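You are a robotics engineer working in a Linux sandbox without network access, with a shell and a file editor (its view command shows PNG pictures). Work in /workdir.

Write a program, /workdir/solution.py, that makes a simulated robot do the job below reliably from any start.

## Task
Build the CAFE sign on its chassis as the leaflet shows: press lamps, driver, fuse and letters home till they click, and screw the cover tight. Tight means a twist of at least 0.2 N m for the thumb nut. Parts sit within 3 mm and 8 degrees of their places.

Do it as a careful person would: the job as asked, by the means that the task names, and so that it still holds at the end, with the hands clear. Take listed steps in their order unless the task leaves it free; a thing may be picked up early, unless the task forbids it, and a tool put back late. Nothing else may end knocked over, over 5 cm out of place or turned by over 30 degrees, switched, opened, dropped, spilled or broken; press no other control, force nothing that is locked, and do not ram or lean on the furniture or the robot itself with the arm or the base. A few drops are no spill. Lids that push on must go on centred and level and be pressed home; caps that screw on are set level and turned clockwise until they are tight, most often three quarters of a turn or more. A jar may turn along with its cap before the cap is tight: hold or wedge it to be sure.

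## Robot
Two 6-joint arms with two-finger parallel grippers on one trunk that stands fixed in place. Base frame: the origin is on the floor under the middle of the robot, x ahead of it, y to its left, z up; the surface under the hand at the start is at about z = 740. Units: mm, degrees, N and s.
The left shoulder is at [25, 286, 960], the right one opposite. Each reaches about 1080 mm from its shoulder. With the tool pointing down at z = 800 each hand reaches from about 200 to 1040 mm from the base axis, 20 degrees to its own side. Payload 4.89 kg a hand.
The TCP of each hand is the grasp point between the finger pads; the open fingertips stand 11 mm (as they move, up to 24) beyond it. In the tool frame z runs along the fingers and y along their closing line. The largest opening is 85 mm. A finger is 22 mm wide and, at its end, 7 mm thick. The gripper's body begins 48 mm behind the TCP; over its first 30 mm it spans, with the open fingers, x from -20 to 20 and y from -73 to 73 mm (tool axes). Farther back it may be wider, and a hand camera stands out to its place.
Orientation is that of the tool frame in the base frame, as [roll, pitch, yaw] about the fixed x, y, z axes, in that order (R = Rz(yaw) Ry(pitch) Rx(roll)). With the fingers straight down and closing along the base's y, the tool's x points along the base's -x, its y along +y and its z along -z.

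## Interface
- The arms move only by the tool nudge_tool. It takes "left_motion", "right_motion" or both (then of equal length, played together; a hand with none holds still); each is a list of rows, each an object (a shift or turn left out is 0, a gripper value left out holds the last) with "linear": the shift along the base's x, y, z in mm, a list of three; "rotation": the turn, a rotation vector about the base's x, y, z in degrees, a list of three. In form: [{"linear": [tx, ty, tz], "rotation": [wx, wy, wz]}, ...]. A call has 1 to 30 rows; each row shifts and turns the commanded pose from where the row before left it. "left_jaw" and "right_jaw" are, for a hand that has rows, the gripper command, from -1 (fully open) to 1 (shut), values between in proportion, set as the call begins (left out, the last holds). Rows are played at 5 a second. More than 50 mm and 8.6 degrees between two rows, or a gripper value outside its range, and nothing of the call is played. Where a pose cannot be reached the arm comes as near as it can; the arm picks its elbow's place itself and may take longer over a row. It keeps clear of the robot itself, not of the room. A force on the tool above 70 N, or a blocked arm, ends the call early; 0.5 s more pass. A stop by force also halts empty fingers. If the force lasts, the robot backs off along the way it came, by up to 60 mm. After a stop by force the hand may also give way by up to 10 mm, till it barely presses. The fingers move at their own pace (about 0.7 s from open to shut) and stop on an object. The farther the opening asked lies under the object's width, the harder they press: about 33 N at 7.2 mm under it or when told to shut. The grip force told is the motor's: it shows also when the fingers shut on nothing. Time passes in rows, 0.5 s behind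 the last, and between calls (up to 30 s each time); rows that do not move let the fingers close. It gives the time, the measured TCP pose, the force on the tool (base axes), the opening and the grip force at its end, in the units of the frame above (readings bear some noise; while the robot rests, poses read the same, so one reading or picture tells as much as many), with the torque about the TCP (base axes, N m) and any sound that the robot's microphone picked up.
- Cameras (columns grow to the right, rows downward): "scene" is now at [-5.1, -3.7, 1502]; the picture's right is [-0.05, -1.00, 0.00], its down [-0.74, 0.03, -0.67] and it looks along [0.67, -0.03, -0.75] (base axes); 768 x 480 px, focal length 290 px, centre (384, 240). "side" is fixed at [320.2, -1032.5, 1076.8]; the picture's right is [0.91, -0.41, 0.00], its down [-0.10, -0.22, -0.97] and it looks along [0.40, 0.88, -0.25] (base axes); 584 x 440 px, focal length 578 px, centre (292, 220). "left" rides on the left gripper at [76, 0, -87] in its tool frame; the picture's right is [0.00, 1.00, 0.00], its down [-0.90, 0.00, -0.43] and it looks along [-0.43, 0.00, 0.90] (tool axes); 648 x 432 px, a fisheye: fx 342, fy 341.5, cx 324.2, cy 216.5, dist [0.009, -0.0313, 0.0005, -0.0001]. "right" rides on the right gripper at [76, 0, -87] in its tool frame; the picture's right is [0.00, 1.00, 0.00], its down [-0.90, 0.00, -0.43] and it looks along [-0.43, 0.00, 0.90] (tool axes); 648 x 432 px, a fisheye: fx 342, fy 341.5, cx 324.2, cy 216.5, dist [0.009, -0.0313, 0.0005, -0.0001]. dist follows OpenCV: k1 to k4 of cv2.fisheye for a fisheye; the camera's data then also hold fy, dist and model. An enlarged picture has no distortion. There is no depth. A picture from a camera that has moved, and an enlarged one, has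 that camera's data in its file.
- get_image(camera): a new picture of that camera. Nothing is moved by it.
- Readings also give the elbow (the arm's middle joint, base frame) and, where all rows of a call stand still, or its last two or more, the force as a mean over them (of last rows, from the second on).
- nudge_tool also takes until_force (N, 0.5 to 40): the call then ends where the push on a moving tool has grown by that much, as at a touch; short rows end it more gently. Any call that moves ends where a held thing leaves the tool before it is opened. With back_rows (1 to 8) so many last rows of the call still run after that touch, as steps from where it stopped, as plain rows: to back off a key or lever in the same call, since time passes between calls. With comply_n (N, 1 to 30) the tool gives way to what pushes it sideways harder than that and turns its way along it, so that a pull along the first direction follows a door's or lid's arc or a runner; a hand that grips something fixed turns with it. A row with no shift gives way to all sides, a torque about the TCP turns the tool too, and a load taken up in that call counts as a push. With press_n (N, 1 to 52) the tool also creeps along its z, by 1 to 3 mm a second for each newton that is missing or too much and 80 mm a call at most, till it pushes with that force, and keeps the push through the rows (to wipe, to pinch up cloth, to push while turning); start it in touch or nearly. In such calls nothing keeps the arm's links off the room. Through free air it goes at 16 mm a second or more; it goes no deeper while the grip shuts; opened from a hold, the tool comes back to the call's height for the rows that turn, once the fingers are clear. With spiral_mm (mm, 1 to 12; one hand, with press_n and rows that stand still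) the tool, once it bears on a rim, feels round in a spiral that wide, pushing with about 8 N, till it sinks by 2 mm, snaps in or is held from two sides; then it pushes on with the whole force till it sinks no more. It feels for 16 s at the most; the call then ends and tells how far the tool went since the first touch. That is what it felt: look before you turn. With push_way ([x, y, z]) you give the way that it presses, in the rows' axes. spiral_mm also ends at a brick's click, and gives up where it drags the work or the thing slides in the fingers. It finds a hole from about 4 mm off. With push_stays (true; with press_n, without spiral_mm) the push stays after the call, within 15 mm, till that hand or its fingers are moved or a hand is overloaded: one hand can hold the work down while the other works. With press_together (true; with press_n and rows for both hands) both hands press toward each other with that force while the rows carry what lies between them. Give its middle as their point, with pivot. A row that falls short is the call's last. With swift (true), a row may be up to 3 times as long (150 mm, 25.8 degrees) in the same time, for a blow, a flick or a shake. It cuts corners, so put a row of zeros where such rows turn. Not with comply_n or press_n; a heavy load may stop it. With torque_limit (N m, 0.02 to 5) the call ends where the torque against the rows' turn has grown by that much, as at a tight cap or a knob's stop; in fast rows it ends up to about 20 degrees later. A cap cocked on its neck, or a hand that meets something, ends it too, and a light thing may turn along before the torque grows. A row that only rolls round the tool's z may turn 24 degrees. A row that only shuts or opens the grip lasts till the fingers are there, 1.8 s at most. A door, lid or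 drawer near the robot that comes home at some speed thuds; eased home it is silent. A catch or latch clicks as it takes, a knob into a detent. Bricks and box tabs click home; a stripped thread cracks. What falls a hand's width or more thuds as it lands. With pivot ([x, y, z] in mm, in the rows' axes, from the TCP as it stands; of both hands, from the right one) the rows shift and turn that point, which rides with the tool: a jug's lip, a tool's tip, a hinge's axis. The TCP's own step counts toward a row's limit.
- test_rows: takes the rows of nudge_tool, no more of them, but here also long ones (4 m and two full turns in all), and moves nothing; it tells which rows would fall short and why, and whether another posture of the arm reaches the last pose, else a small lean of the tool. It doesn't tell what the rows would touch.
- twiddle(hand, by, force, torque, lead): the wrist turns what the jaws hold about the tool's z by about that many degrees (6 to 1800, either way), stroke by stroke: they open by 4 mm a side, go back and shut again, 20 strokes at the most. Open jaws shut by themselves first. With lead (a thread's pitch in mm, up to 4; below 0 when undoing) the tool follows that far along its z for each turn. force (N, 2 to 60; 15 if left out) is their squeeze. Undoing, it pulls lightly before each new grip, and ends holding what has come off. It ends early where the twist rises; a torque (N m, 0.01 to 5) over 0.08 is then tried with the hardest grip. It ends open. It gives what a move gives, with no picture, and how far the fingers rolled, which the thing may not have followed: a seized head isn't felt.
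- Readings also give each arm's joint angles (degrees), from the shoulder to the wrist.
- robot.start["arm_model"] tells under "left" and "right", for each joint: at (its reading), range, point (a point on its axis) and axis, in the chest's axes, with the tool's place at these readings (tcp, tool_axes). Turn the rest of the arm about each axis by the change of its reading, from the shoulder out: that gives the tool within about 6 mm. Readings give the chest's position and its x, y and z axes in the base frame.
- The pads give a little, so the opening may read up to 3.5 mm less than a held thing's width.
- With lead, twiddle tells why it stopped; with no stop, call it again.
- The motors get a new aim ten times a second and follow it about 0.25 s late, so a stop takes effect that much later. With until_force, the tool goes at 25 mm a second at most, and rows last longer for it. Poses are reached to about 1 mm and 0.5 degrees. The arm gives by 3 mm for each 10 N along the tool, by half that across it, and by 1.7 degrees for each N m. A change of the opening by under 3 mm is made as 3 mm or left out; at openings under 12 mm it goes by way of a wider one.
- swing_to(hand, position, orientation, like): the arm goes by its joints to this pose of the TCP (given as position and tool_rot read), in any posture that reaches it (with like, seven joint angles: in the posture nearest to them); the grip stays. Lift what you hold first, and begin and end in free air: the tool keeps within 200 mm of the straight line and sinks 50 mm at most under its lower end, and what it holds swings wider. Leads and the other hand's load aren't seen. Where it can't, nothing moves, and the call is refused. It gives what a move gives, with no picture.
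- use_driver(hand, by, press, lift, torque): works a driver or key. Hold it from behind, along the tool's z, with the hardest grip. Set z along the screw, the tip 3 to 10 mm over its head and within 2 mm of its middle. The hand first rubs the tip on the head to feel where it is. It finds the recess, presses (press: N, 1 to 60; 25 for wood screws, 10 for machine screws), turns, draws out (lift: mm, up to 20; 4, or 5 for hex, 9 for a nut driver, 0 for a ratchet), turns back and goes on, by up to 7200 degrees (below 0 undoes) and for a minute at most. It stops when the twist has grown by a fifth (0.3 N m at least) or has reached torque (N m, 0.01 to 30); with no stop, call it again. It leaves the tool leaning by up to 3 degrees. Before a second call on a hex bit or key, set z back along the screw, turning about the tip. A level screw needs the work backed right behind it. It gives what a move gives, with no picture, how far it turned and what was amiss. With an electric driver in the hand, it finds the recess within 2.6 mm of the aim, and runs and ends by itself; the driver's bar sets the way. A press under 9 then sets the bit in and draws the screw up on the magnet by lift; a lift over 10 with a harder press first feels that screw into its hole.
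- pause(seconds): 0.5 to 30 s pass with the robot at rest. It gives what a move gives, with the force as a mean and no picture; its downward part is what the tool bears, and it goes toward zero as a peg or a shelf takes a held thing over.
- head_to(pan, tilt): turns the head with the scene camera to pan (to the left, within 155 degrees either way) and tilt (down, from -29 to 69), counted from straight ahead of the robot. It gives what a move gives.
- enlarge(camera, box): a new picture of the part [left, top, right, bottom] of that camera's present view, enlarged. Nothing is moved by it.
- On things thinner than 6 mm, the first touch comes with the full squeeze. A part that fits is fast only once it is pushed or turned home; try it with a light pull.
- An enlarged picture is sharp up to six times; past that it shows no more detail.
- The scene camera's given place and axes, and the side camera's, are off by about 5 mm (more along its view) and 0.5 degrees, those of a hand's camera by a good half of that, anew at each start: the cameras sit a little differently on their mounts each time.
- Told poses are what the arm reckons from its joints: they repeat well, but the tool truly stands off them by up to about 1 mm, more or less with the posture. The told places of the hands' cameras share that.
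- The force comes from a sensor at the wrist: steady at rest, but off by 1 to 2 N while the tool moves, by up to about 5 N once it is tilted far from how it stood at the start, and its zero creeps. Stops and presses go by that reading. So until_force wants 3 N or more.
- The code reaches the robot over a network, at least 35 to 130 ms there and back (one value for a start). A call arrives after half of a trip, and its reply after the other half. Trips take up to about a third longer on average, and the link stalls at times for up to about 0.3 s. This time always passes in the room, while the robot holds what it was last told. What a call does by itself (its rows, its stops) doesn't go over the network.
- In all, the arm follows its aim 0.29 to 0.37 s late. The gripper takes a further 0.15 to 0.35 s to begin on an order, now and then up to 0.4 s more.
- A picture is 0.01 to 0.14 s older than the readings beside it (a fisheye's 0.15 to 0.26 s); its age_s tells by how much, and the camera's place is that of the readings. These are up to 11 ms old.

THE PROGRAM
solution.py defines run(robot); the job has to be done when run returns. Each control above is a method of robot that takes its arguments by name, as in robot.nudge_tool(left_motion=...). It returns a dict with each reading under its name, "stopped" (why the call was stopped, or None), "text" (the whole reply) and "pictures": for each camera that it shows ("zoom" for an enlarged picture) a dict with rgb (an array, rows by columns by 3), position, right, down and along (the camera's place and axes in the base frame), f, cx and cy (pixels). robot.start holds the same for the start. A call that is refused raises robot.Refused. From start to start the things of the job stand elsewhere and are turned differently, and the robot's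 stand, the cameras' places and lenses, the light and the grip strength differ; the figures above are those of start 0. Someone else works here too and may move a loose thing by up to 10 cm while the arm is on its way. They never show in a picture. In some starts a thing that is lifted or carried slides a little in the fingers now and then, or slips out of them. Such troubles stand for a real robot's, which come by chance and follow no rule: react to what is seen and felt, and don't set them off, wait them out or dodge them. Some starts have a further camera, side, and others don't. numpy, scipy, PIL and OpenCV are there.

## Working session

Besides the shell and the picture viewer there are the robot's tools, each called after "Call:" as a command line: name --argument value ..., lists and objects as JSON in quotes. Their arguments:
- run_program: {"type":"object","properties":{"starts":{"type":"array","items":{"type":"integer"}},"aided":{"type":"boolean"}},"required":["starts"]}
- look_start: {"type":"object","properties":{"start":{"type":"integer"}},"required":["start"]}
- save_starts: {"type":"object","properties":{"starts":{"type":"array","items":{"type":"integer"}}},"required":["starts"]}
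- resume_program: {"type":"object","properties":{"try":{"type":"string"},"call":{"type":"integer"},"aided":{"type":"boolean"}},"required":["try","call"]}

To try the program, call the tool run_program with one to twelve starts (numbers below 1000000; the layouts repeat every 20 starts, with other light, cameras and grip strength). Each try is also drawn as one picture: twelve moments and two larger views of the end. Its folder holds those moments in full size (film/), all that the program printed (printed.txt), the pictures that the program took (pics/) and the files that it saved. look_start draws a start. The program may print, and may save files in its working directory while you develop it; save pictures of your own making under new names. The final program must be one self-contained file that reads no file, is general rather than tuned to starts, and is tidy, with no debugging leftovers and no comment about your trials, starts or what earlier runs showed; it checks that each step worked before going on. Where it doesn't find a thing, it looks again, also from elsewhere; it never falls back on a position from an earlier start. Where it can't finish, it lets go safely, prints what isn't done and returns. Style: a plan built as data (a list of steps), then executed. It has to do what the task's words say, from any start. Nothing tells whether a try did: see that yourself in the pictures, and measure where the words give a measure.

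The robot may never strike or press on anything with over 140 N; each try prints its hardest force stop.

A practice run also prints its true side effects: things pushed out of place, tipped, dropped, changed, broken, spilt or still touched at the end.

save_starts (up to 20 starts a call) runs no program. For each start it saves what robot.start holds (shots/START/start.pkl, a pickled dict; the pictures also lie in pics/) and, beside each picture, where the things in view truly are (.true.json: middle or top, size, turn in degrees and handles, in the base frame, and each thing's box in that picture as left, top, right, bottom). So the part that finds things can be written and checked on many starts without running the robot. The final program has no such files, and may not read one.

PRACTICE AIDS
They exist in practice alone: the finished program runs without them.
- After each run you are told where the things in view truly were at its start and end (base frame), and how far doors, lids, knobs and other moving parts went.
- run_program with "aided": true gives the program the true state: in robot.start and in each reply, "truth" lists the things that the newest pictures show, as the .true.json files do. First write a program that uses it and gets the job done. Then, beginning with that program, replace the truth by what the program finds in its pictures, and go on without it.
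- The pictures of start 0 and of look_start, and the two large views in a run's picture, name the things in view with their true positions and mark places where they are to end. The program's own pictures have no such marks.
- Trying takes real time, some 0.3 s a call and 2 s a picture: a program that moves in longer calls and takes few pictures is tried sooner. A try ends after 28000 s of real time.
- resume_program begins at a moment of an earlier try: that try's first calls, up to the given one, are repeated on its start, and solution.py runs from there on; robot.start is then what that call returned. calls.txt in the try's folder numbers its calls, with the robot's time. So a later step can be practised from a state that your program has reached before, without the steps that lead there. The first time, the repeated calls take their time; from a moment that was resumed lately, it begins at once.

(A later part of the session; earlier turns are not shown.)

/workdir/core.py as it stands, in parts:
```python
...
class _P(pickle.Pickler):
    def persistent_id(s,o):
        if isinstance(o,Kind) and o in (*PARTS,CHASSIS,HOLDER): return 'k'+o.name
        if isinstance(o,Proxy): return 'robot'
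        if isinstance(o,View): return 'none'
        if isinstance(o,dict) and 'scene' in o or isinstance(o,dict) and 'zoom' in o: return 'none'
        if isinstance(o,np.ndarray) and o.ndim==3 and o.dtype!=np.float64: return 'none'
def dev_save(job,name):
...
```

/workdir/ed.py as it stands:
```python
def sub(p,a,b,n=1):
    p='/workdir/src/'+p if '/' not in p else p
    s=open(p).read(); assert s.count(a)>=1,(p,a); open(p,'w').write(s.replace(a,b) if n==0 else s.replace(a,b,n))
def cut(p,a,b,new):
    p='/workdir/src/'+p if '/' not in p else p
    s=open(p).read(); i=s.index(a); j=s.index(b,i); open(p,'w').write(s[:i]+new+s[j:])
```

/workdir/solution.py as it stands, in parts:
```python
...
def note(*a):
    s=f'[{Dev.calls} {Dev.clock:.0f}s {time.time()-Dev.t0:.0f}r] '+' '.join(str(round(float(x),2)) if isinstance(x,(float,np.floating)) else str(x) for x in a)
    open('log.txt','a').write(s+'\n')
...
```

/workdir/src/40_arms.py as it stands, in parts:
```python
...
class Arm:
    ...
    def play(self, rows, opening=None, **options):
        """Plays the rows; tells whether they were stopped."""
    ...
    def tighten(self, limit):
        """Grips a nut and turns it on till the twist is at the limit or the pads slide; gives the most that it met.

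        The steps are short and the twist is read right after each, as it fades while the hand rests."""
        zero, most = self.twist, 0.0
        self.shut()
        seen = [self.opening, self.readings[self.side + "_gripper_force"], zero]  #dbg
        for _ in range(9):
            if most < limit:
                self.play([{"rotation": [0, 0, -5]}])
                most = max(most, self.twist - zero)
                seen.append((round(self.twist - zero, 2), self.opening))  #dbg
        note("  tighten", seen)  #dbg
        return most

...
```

Call:
run_program --starts '[900,904,906,907,909,910,911,913]' --aided true

```text
start 900: the program ran to its end; ended at 476 s after 121 calls; force stops 0; side effects: none; picture: runs/036_start900/film.png
truly, at the start (base frame, mm): sign chassis middle [744.0, -122.0, 772.0], turned -92.0 degrees; driver cover middle [788.0, 132.0, 754.0], turned -64.0 degrees; letter collar middle [657.0, 307.0, 754.0], turned -15.0 degrees; letter collar middle [755.0, 369.0, 754.0], turned -148.0 degrees; letter collar middle [619.0, 208.0, 754.0], turned -118.0 degrees; letter collar middle [843.0, 257.0, 754.0], turned 18.0 degrees; lamp module middle [589.0, 18.0, 748.0], turned 128.0 degrees; letter face middle [814.0, -358.0, 750.0], turned -50.0 degrees; lamp module middle [618.0, -275.0, 748.0], turned 163.0 degrees; letter face middle [754.0, -588.0, 750.0], turned 8.0 degrees; lamp module middle [541.0, 194.0, 748.0], turned 112.0 degrees; letter face middle [723.0, -424.0, 750.0], turned -84.0 degrees; lamp module middle [671.0, -338.0, 748.0], turned 38.0 degrees; letter face middle [557.0, -134.0, 750.0], turned -34.0 degrees; lamp driver middle [664.0, 109.0, 749.0], turned -31.0 degrees; fuse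 cartridge middle [662.0, -434.0, 751.0], turned 66.0 degrees
truly, at the end (base frame, mm): sign chassis middle [742.0, -122.0, 772.0], turned -92.0 degrees; driver cover middle [702.0, -120.0, 776.0], turned -92.0 degrees; letter collar middle [657.0, 307.0, 754.0], turned -15.0 degrees; letter collar middle [755.0, 369.0, 754.0], turned -148.0 degrees; letter collar middle [619.0, 208.0, 754.0], turned -118.0 degrees; letter collar middle [843.0, 257.0, 754.0], turned 18.0 degrees; lamp module middle [589.0, 18.0, 748.0], turned 128.0 degrees; letter face middle [814.0, -358.0, 750.0], turned -50.0 degrees; lamp module middle [618.0, -275.0, 748.0], turned 163.0 degrees; letter face middle [754.0, -588.0, 750.0], turned 8.0 degrees; lamp module middle [541.0, 194.0, 748.0], turned 112.0 degrees; letter face middle [723.0, -424.0, 750.0], turned -84.0 degrees; lamp module middle [671.0, -338.0, 748.0], turned 38.0 degrees; letter face middle [557.0, -134.0, 750.0], turned -34.0 degrees; lamp driver middle [664.0, 109.0, 749.0], turned -31.0 degrees; fuse cartridge middle [662.0, -434.0, 751.0], turned 66.0 degrees
grip 34.7 most 0.53 n nan c 0.0
grip 34.6 most 0.48 n nan c 0.0
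left []

start 904: the program ran to its end; ended at 488 s after 115 calls; force stops 0; side effects: none; picture: runs/036_start904/film.png
truly, at the start (base frame, mm): sign chassis middle [777.0, 89.0, 772.0], turned -80.0 degrees; driver cover middle [605.0, 487.0, 754.0], turned 83.0 degrees; letter collar middle [691.0, 446.0, 754.0], turned 13.0 degrees; letter collar middle [631.0, 227.0, 754.0], turned 75.0 degrees; letter collar middle [894.0, 463.0, 754.0], turned -73.0 degrees; letter collar middle [808.0, 378.0, 754.0], turned 14.0 degrees; lamp module middle [677.0, 560.0, 748.0], turned 112.0 degrees; letter face middle [847.0, -211.0, 750.0], turned -23.0 degrees; lamp module middle [574.0, 85.0, 748.0], turned 96.0 degrees; letter face middle [728.0, -177.0, 750.0], turned -26.0 degrees; lamp module middle [538.0, 394.0, 748.0], turned -112.0 degrees; letter face middle [824.0, -335.0, 750.0], turned 174.0 degrees; lamp module middle [618.0, 28.0, 748.0], turned -86.0 degrees; letter face middle [607.0, -267.0, 750.0], turned -46.0 degrees; lamp driver middle [660.0, 299.0, 749.0], turned -24.0 degrees; fuse cartridge middle [637.0, -18.0, 751.0], turned 140.0 degrees
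truly, at the end (base frame, mm): sign chassis middle [775.0, 91.0, 772.0], turned -81.0 degrees; driver cover middle [735.0, 84.0, 776.0], turned -81.0 degrees; letter collar middle [691.0, 446.0, 754.0], turned 13.0 degrees; letter collar middle [631.0, 227.0, 754.0], turned 75.0 degrees; letter collar middle [894.0, 463.0, 754.0], turned -73.0 degrees; letter collar middle [808.0, 378.0, 754.0], turned 14.0 degrees; lamp module middle [677.0, 560.0, 748.0], turned 112.0 degrees; letter face middle [847.0, -211.0, 750.0], turned -23.0 degrees; lamp module middle [574.0, 85.0, 748.0], turned 96.0 degrees; letter face middle [728.0, -177.0, 750.0], turned -26.0 degrees; lamp module middle [538.0, 394.0, 748.0], turned -112.0 degrees; letter face middle [824.0, -335.0, 750.0], turned 174.0 degrees; lamp module middle [618.0, 28.0, 748.0], turned -86.0 degrees; letter face middle [607.0, -267.0, 750.0], turned -46.0 degrees; lamp driver middle [660.0, 299.0, 749.0], turned -24.0 degrees; fuse cartridge middle [637.0, -18.0, 751.0], turned 140.0 degrees
grip 36.0 most 0.60 n nan c 0.0
grip 35.3 most 0.54 n nan c 0.0
left []

start 906: the program ran to its end; ended at 468 s after 109 calls; force stops 0; side effects: none; picture: runs/036_start906/film.png
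truly, at the start (base frame, mm): sign chassis middle [880.0, 15.0, 772.0], turned -82.0 degrees; driver cover middle [622.0, 363.0, 754.0], turned 87.0 degrees; letter collar middle [934.0, 514.0, 754.0], turned -78.0 degrees; letter collar middle [763.0, 431.0, 754.0], turned 71.0 degrees; letter collar middle [654.0, 95.0, 754.0], turned 89.0 degrees; letter collar middle [659.0, 190.0, 754.0], turned -108.0 degrees; lamp module middle [712.0, 300.0, 748.0], turned 30.0 degrees; letter face middle [892.0, -328.0, 750.0], turned -38.0 degrees; lamp module middle [748.0, -38.0, 748.0], turned 77.0 degrees; letter face middle [712.0, -161.0, 750.0], turned 85.0 degrees; lamp module middle [738.0, 118.0, 748.0], turned -169.0 degrees; letter face middle [741.0, -323.0, 750.0], turned 90.0 degrees; lamp module middle [687.0, -25.0, 748.0], turned -46.0 degrees; letter face middle [987.0, -241.0, 750.0], turned 85.0 degrees; lamp driver middle [702.0, -240.0, 749.0], turned 129.0 degrees; fuse cartridge middle [972.0, -376.0, 751.0], turned 41.0 degrees
truly, at the end (base frame, mm): sign chassis middle [878.0, 16.0, 772.0], turned -82.0 degrees; driver cover middle [838.0, 10.0, 776.0], turned -83.0 degrees; letter collar middle [934.0, 514.0, 754.0], turned -78.0 degrees; letter collar middle [763.0, 431.0, 754.0], turned 71.0 degrees; letter collar middle [654.0, 95.0, 754.0], turned 89.0 degrees; letter collar middle [659.0, 190.0, 754.0], turned -108.0 degrees; lamp module middle [712.0, 300.0, 748.0], turned 30.0 degrees; letter face middle [892.0, -328.0, 750.0], turned -38.0 degrees; lamp module middle [748.0, -38.0, 748.0], turned 77.0 degrees; letter face middle [712.0, -161.0, 750.0], turned 85.0 degrees; lamp module middle [738.0, 118.0, 748.0], turned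 -169.0 degrees; letter face middle [741.0, -323.0, 750.0], turned 90.0 degrees; lamp module middle [687.0, -25.0, 748.0], turned -46.0 degrees; letter face middle [987.0, -241.0, 750.0], turned 85.0 degrees; lamp driver middle [702.0, -240.0, 749.0], turned 129.0 degrees; fuse cartridge middle [972.0, -376.0, 751.0], turned 41.0 degrees
grip 38.2 most 0.60 n nan c 0.0
grip 37.7 most 0.61 n nan c 0.0
left []

start 907: the program ran to its end; ended at 476 s after 119 calls; force stops 0; side effects: none; picture: runs/036_start907/film.png
truly, at the start (base frame, mm): sign chassis middle [782.0, 71.0, 772.0], turned -52.0 degrees; driver cover middle [583.0, 296.0, 754.0], turned -81.0 degrees; letter collar middle [669.0, 407.0, 754.0], turned 8.0 degrees; letter collar middle [731.0, 321.0, 754.0], turned -87.0 degrees; letter collar middle [792.0, 414.0, 754.0], turned -95.0 degrees; letter collar middle [909.0, 340.0, 754.0], turned -95.0 degrees; lamp module middle [598.0, 156.0, 748.0], turned -138.0 degrees; letter face middle [638.0, -172.0, 750.0], turned -173.0 degrees; lamp module middle [560.0, -222.0, 748.0], turned -26.0 degrees; letter face middle [784.0, -243.0, 750.0], turned 141.0 degrees; lamp module middle [569.0, 60.0, 748.0], turned -15.0 degrees; letter face middle [556.0, -30.0, 750.0], turned 56.0 degrees; lamp module middle [702.0, -253.0, 748.0], turned -47.0 degrees; letter face middle [758.0, -400.0, 750.0], turned -8.0 degrees; lamp driver middle [741.0, -155.0, 749.0], turned 86.0 degrees; fuse cartridge middle [849.0, -324.0, 751.0], turned 179.0 degrees
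truly, at the end (base frame, mm): sign chassis middle [780.0, 71.0, 772.0], turned -52.0 degrees; driver cover middle [747.0, 46.0, 776.0], turned -52.0 degrees; letter collar middle [669.0, 407.0, 754.0], turned 8.0 degrees; letter collar middle [731.0, 321.0, 754.0], turned -87.0 degrees; letter collar middle [792.0, 414.0, 754.0], turned -95.0 degrees; letter collar middle [909.0, 340.0, 754.0], turned -95.0 degrees; lamp module middle [598.0, 156.0, 748.0], turned -138.0 degrees; letter face middle [638.0, -172.0, 750.0], turned -173.0 degrees; lamp module middle [560.0, -222.0, 748.0], turned -26.0 degrees; letter face middle [784.0, -243.0, 750.0], turned 141.0 degrees; lamp module middle [569.0, 60.0, 748.0], turned -15.0 degrees; letter face middle [556.0, -30.0, 750.0], turned 56.0 degrees; lamp module middle [702.0, -253.0, 748.0], turned -47.0 degrees; letter face middle [758.0, -400.0, 750.0], turned -8.0 degrees; lamp driver middle [741.0, -155.0, 749.0], turned 86.0 degrees; fuse cartridge middle [849.0, -324.0, 751.0], turned 179.0 degrees
grip 35.6 most 0.50 n nan c 0.0
grip 35.2 most 0.47 n nan c 0.0
left []

start 909: the program ran to its end; ended at 556 s after 158 calls; force stops 0; side effects: none; picture: runs/036_start909/film.png
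truly, at the start (base frame, mm): sign chassis middle [881.0, 128.0, 772.0], turned 77.0 degrees; driver cover middle [743.0, 484.0, 754.0], turned -18.0 degrees; letter collar middle [894.0, 368.0, 754.0], turned 161.0 degrees; letter collar middle [687.0, 172.0, 754.0], turned 66.0 degrees; letter collar middle [1012.0, 442.0, 754.0], turned -104.0 degrees; letter collar middle [596.0, 296.0, 754.0], turned 160.0 degrees; lamp module middle [589.0, 195.0, 748.0], turned 101.0 degrees; letter face middle [872.0, -156.0, 750.0], turned -7.0 degrees; lamp module middle [766.0, 363.0, 748.0], turned 111.0 degrees; letter face middle [718.0, -14.0, 750.0], turned 11.0 degrees; lamp module middle [681.0, 56.0, 748.0], turned -96.0 degrees; letter face middle [613.0, -78.0, 750.0], turned 113.0 degrees; lamp module middle [735.0, 247.0, 748.0], turned -167.0 degrees; letter face middle [713.0, -140.0, 750.0], turned 154.0 degrees; lamp driver middle [735.0, 79.0, 749.0], turned 123.0 degrees; fuse cartridge middle [777.0, -177.0, 751.0], turned -38.0 degrees
truly, at the end (base frame, mm): sign chassis middle [863.0, 133.0, 772.0], turned 81.0 degrees; driver cover middle [904.0, 127.0, 776.0], turned -99.0 degrees; letter collar middle [894.0, 368.0, 754.0], turned 161.0 degrees; letter collar middle [687.0, 172.0, 754.0], turned 66.0 degrees; letter collar middle [1012.0, 442.0, 754.0], turned -104.0 degrees; letter collar middle [596.0, 296.0, 754.0], turned 160.0 degrees; lamp module middle [589.0, 195.0, 748.0], turned 101.0 degrees; letter face middle [872.0, -156.0, 750.0], turned -7.0 degrees; lamp module middle [766.0, 363.0, 748.0], turned 111.0 degrees; letter face middle [718.0, -14.0, 750.0], turned 11.0 degrees; lamp module middle [681.0, 56.0, 748.0], turned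 -96.0 degrees; letter face middle [613.0, -78.0, 750.0], turned 113.0 degrees; lamp module middle [735.0, 247.0, 748.0], turned -167.0 degrees; letter face middle [713.0, -140.0, 750.0], turned 154.0 degrees; lamp driver middle [735.0, 79.0, 749.0], turned 123.0 degrees; fuse cartridge middle [777.0, -177.0, 751.0], turned -38.0 degrees
grip 26.3 most 0.41 n nan c 0.0
grip 26.8 most 0.47 n nan c 0.0
left []

start 910: the program ran to its end; ended at 487 s after 124 calls; force stops 0; side effects: none; picture: runs/036_start910/film.png
truly, at the start (base frame, mm): sign chassis middle [745.0, 100.0, 772.0], turned -90.0 degrees; driver cover middle [699.0, 565.0, 754.0], turned 154.0 degrees; letter collar middle [871.0, 412.0, 754.0], turned -74.0 degrees; letter collar middle [767.0, 354.0, 754.0], turned -16.0 degrees; letter collar middle [593.0, 357.0, 754.0], turned -34.0 degrees; letter collar middle [891.0, 262.0, 754.0], turned -53.0 degrees; lamp module middle [819.0, 531.0, 748.0], turned -60.0 degrees; letter face middle [588.0, 27.0, 750.0], turned 81.0 degrees; lamp module middle [693.0, 299.0, 748.0], turned -85.0 degrees; letter face middle [935.0, -207.0, 750.0], turned 4.0 degrees; lamp module middle [795.0, 464.0, 748.0], turned -75.0 degrees; letter face middle [743.0, -244.0, 750.0], turned -165.0 degrees; lamp module middle [591.0, -76.0, 748.0], turned -82.0 degrees; letter face middle [919.0, 83.0, 750.0], turned 80.0 degrees; lamp driver middle [602.0, -263.0, 749.0], turned -14.0 degrees; fuse cartridge middle [620.0, -38.0, 751.0], turned -179.0 degrees
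truly, at the end (base frame, mm): sign chassis middle [743.0, 100.0, 772.0], turned -90.0 degrees; driver cover middle [702.0, 99.0, 776.0], turned 90.0 degrees; letter collar middle [871.0, 412.0, 754.0], turned -74.0 degrees; letter collar middle [767.0, 354.0, 754.0], turned -16.0 degrees; letter collar middle [593.0, 357.0, 754.0], turned -34.0 degrees; letter collar middle [891.0, 262.0, 754.0], turned -53.0 degrees; lamp module middle [819.0, 531.0, 748.0], turned -60.0 degrees; letter face middle [588.0, 27.0, 750.0], turned 81.0 degrees; lamp module middle [693.0, 299.0, 748.0], turned -85.0 degrees; letter face middle [935.0, -207.0, 750.0], turned 4.0 degrees; lamp module middle [795.0, 464.0, 748.0], turned -75.0 degrees; letter face middle [743.0, -244.0, 750.0], turned -165.0 degrees; lamp module middle [591.0, -76.0, 748.0], turned -82.0 degrees; letter face middle [919.0, 83.0, 750.0], turned 80.0 degrees; lamp driver middle [602.0, -263.0, 749.0], turned -14.0 degrees; fuse cartridge middle [620.0, -38.0, 751.0], turned -179.0 degrees
grip 43.2 most 0.58 n nan c 0.0
grip 44.0 most 0.61 n nan c 0.0
left []

start 911: the program ran to its end; ended at 491 s after 139 calls; force stops 0; side effects: none; picture: runs/036_start911/film.png
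truly, at the start (base frame, mm): sign chassis middle [747.0, 23.0, 772.0], turned -91.0 degrees; driver cover middle [564.0, 104.0, 754.0], turned -123.0 degrees; letter collar middle [651.0, 445.0, 754.0], turned 123.0 degrees; letter collar middle [871.0, 216.0, 754.0], turned 103.0 degrees; letter collar middle [750.0, 264.0, 754.0], turned 39.0 degrees; letter collar middle [855.0, 313.0, 754.0], turned 151.0 degrees; lamp module middle [551.0, -129.0, 748.0], turned 118.0 degrees; letter face middle [842.0, -318.0, 750.0], turned 113.0 degrees; lamp module middle [670.0, 232.0, 748.0], turned -19.0 degrees; letter face middle [645.0, -189.0, 750.0], turned -69.0 degrees; lamp module middle [743.0, -219.0, 748.0], turned -134.0 degrees; letter face middle [689.0, -340.0, 750.0], turned 98.0 degrees; lamp module middle [524.0, -13.0, 748.0], turned -162.0 degrees; letter face middle [875.0, -71.0, 750.0], turned -85.0 degrees; lamp driver middle [615.0, -88.0, 749.0], turned 94.0 degrees; fuse cartridge middle [620.0, -303.0, 751.0], turned -45.0 degrees
truly, at the end (base frame, mm): sign chassis middle [745.0, 24.0, 772.0], turned -91.0 degrees; driver cover middle [704.0, 25.0, 776.0], turned -91.0 degrees; letter collar middle [651.0, 445.0, 754.0], turned 123.0 degrees; letter collar middle [871.0, 216.0, 754.0], turned 103.0 degrees; letter collar middle [750.0, 264.0, 754.0], turned 39.0 degrees; letter collar middle [855.0, 313.0, 754.0], turned 151.0 degrees; lamp module middle [551.0, -129.0, 748.0], turned 118.0 degrees; letter face middle [842.0, -318.0, 750.0], turned 113.0 degrees; lamp module middle [670.0, 232.0, 748.0], turned -19.0 degrees; letter face middle [645.0, -189.0, 750.0], turned -69.0 degrees; lamp module middle [743.0, -219.0, 748.0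], turned -134.0 degrees; letter face middle [689.0, -340.0, 750.0], turned 98.0 degrees; lamp module middle [524.0, -13.0, 748.0], turned -162.0 degrees; letter face middle [875.0, -71.0, 750.0], turned -85.0 degrees; lamp driver middle [615.0, -88.0, 749.0], turned 94.0 degrees; fuse cartridge middle [620.0, -303.0, 751.0], turned -45.0 degrees
trouble: the fingers missed the nut
grip 31.7 most 0.46 n nan c 0.0
trouble: the nut is gone from its place
grip 32.3 most 0.44 n nan c 0.0
left []

start 913: the program ran to its end; ended at 495 s after 118 calls; force stops 0; side effects: none; picture: runs/036_start913/film.png
truly, at the start (base frame, mm): sign chassis middle [706.0, 79.0, 772.0], turned -72.0 degrees; driver cover middle [587.0, 506.0, 754.0], turned 92.0 degrees; letter collar middle [898.0, 521.0, 754.0], turned 53.0 degrees; letter collar middle [945.0, 371.0, 754.0], turned -95.0 degrees; letter collar middle [743.0, 482.0, 754.0], turned 123.0 degrees; letter collar middle [825.0, 334.0, 754.0], turned -157.0 degrees; lamp module middle [688.0, 285.0, 748.0], turned -163.0 degrees; letter face middle [868.0, -233.0, 750.0], turned 46.0 degrees; lamp module middle [660.0, 358.0, 748.0], turned -147.0 degrees; letter face middle [751.0, -209.0, 750.0], turned 127.0 degrees; lamp module middle [546.0, -158.0, 748.0], turned -106.0 degrees; letter face middle [640.0, -168.0, 750.0], turned -57.0 degrees; lamp module middle [606.0, 300.0, 748.0], turned -86.0 degrees; letter face middle [712.0, -317.0, 750.0], turned -25.0 degrees; lamp driver middle [590.0, -349.0, 749.0], turned 159.0 degrees; fuse cartridge middle [829.0, -361.0, 751.0], turned 177.0 degrees
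truly, at the end (base frame, mm): sign chassis middle [704.0, 80.0, 772.0], turned -72.0 degrees; driver cover middle [665.0, 67.0, 776.0], turned -73.0 degrees; letter collar middle [898.0, 521.0, 754.0], turned 53.0 degrees; letter collar middle [945.0, 371.0, 754.0], turned -95.0 degrees; letter collar middle [743.0, 482.0, 754.0], turned 123.0 degrees; letter collar middle [825.0, 334.0, 754.0], turned -157.0 degrees; lamp module middle [688.0, 285.0, 748.0], turned -163.0 degrees; letter face middle [868.0, -233.0, 750.0], turned 46.0 degrees; lamp module middle [660.0, 358.0, 748.0], turned -147.0 degrees; letter face middle [751.0, -209.0, 750.0], turned 127.0 degrees; lamp module middle [546.0, -158.0, 748.0], turned -106.0 degrees; letter face middle [640.0, -168.0, 750.0], turned -57.0 degrees; lamp module middle [606.0, 300.0, 748.0], turned -86.0 degrees; letter face middle [712.0, -317.0, 750.0], turned -25.0 degrees; lamp driver middle [590.0, -349.0, 749.0], turned 159.0 degrees; fuse cartridge middle [829.0, -361.0, 751.0], turned 177.0 degrees
grip 27.1 most 0.40 n nan c 0.0
grip 26.6 most 0.46 n nan c 0.0
left []
```

```bash
cd /workdir && for d in runs/036_start*; do echo "== ${d: -3}"; grep -h "snug after\|tighten \[" $d/log.txt | sed 's/^\[[^]]*\]//; s/np.float64//g' | cut -c1-200; done; grep -n "trouble\|spot\|survey" runs/036_start911/log.txt | sed 's/.*survey.*\(.nut.*\)/survey \1/' | cut -c1-220 | tail -14
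```

```text
== 900
   snug after 5.84 True
   tighten [25.5, 35.5, -0.02, (0.27, 25.5), (0.22, 25.9), (0.14, 25.9), (0.08, 25.5), (-0.01, 25.2), (-0.12, 24.4), (0.36, 24.1), (0.53, 24.4), (0.41, 25.2)]
   snug after 5.89 True
   tighten [25.2, 34.9, -0.02, (0.3, 25.5), (0.26, 25.9), (0.22, 25.9), (0.15, 25.9), (0.07, 25.5), (-0.02, 24.8), (-0.02, 24.4), (0.41, 24.4), (0.48, 24.4)]
== 904
   snug after 5.94 True
   tighten [25.2, 35.5, -0.01, (0.01, 24.9), (0.11, 24.1), (0.53, 24.4), (0.6, 24.4)]
   snug after 5.92 True
   tighten [24.9, 35.4, 0.02, (0.05, 24.4), (0.44, 24.4), (0.51, 24.4), (0.54, 24.4), (0.51, 24.9), (0.42, 25.5), (0.39, 25.5), (0.3, 26.1), (0.18, 26.1)]
== 906
   snug after 5.92 True
   tighten [25.0, 38.1, 0.0, (0.26, 24.0), (0.45, 24.0), (0.53, 24.3), (0.58, 24.3), (0.6, 25.0)]
   snug after 5.94 True
   tighten [24.0, 38.0, -0.01, (0.38, 24.0), (0.52, 24.3), (0.58, 24.3), (0.61, 25.0)]
== 907
   snug after 5.95 True
   tighten [25.5, 36.5, 0.02, (0.3, 25.5), (0.07, 26.0), (0.12, 26.0), (0.05, 25.5), (-0.02, 25.2), (-0.14, 24.5), (0.29, 24.0), (0.5, 24.5), (0.38, 24.8)]
   snug after 5.89 True
   tighten [25.5, 35.9, 0.0, (0.3, 25.5), (0.23, 26.0), (0.16, 26.0), (0.09, 25.5), (-0.01, 25.2), (-0.12, 24.5), (0.21, 24.0), (0.47, 24.5), (0.44, 24.8)]
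== 909
   snug after 5.95 True
   tighten [24.8, 26.8, 0.01, (0.37, 25.1), (0.3, 25.7), (0.26, 25.9), (0.17, 25.9), (0.15, 25.7), (0.08, 25.1), (0.0, 24.8), (0.2, 24.0), (0.41, 24.3)]
   snug after 5.92 True
   tighten [25.1, 27.0, 0.01, (0.29, 25.7), (0.26, 25.9), (0.2, 25.9), (0.12, 25.7), (0.07, 25.1), (-0.02, 24.8), (0.24, 24.0), (0.47, 24.3), (0.41, 24.3)]
== 910
   snug after 5.91 True
   tighten [25.7, 44.1, -0.01, (0.39, 25.7), (0.3, 26.0), (0.19, 26.0), (0.09, 25.7), (0.01, 25.2), (-0.15, 24.5), (0.34, 24.0), (0.52, 24.5), (0.58, 24.5)]
   snug after 5.83 True
   tighten [26.0, 43.9, -0.01, (0.12, 25.7), (0.03, 25.2), (-0.1, 24.8), (0.13, 24.0), (0.44, 24.5), (0.56, 24.5), (0.61, 24.5)]
== 911
   snug after 5.82 True
   tighten [25.5, 31.8, 0.01, (0.04, 25.3), (-0.08, 24.9), (0.17, 24.0), (0.44, 24.4), (0.46, 24.9), (0.4, 25.3), (0.32, 25.5), (0.24, 26.0), (0.14, 26.0)]
   snug after 5.95 True
   tighten [25.3, 31.4, 0.02, (0.31, 25.5), (0.26, 26.0), (0.19, 26.0), (0.13, 25.5), (0.03, 25.5), (-0.03, 24.9), (0.01, 24.4), (0.44, 24.4), (0.38, 24.9)]
== 913
   snug after 5.92 True
   tighten [25.9, 26.6, 0.03, (0.14, 25.6), (0.05, 25.2), (-0.03, 24.5), (0.36, 24.5), (0.4, 24.8), (0.38, 25.2), (0.33, 25.6), (0.28, 25.9), (0.2, 25.9)]
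   snug after 5.91 True
   tighten [25.2, 26.9, -0.02, (0.32, 25.6), (0.28, 25.9), (0.22, 25.9), (0.18, 25.6), (0.12, 25.6), (0.05, 24.8), (0.19, 23.9), (0.46, 24.5), (0.37, 25.2)]
survey 'nut', 924, -307, 9, 0.63), ('fuse', 621, -297, 0, 0.82)]
survey 'nut', 922, -313, 10, 0.62), ('fuse', 619, -302, 0, 0.82)]
23:[29 52s 72r]   spotted cover [([563.33, 104.68, 740.0, 56.94, 0.0, 0.0], 0.85)] expected [564.42, 103.5, 740.0, 56.89, 0.0, 0.0]
49:[49 75s 119r]   spotted nut [([538.34, -239.91, 740.0, 20.8, 0.0, 0.0], 0.73)] expected [538.32, -239.74, 740.0, 8.03, 0.0, 0.0]
survey 'nut', 922, -313, 0, 0.63), ('fuse', 619, -302, 0, 0.82)]
60:[61 92s 143r]   spotted nut [([922.72, -314.13, 740.0, 10.54, 0.0, 0.0], 0.72)] expected [922.37, -312.67, 740.0, 0.31, 0.0, 0.0]
102:[96 288s 348r]   spotted nut [] expected [625.87, -271.01, 740.0, 1.14, 0.0, 0.0]
survey 'nut', 626, -271, 1, 0.7), ('fuse', 619, -302, 0, 0.82)]
108:[103 297s 364r]   spotted nut [([626.33, -271.03, 740.0, 10.37, 0.0, 0.0], 0.57)] expected [625.88, -271.03, 740.0, 1.19, 0.0, 0.0]
```

```bash
cd /workdir && python3 - <<'E'
from ed import cut
cut('40_arms.py','''        for _ in range(9):
            if most < limit:''','''        note("  tighten", seen)''','''        for _ in range(12):
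            self.play([{"rotation": [0, 0, -5]}])
            most = max(most, self.twist - zero)
            seen.append((round(self.twist - zero, 2), self.opening))  #dbg
            if most > limit:
                break
''')
E
python3 final.py && cp solution.py final_v2.py && diff final_v1.py final_v2.py
```

```text
unused: []
undefined: ['trouble', 'slip']
1801 lines; longest 120 ; over 125: 0
929a930,934
>     def twist(self):
>         """The torque on the tool that resists a clockwise turn, seen from above."""
>         return self.readings[self.side + "_ft_torque"][2]
> 
>     @property
1046a1052,1064
>     def tighten(self, limit):
>         """Grips a nut and turns it on till the twist is at the limit or the pads slide; gives the most that it met.
> 
>         The steps are short and the twist is read right after each, as it fades while the hand rests."""
>         zero, most = self.twist, 0.0
>         self.shut()
>         for _ in range(12):
>             self.play([{"rotation": [0, 0, -5]}])
>             most = max(most, self.twist - zero)
>             if most > limit:
>                 break
>         return most
> 
1357,1358c1375,1377
< PITCH, TIGHT = 0.8, 0.3    # of the studs' thread; the twist given to the nuts in N m
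< LEAST_TURNS, MOST_TURNS = 3, 16
---
> PITCH, LEAST_TURNS, MOST_TURNS = 0.8, 3, 16    # of the studs' thread
> SNUG, FIRM = 0.3, 0.6    # the twists that end a nut's run down the stud and its tightening, in N m
> TIGHT = 0.25             # the least twist that a nut has to withstand
1690a1710
>         first = arm.pose
1693,1694c1713,1715
<         turned, tight = arm.twiddle(MOST_TURNS, PITCH, torque=TIGHT)
<         if not tight or turned < LEAST_TURNS:
---
>         turned, snug = arm.twiddle(MOST_TURNS, PITCH, torque=SNUG)
>         arm.step(shifted(first, *(arm.pose - first)[:3, 3]))
>         if not snug or turned < LEAST_TURNS or arm.tighten(FIRM) < TIGHT:
```

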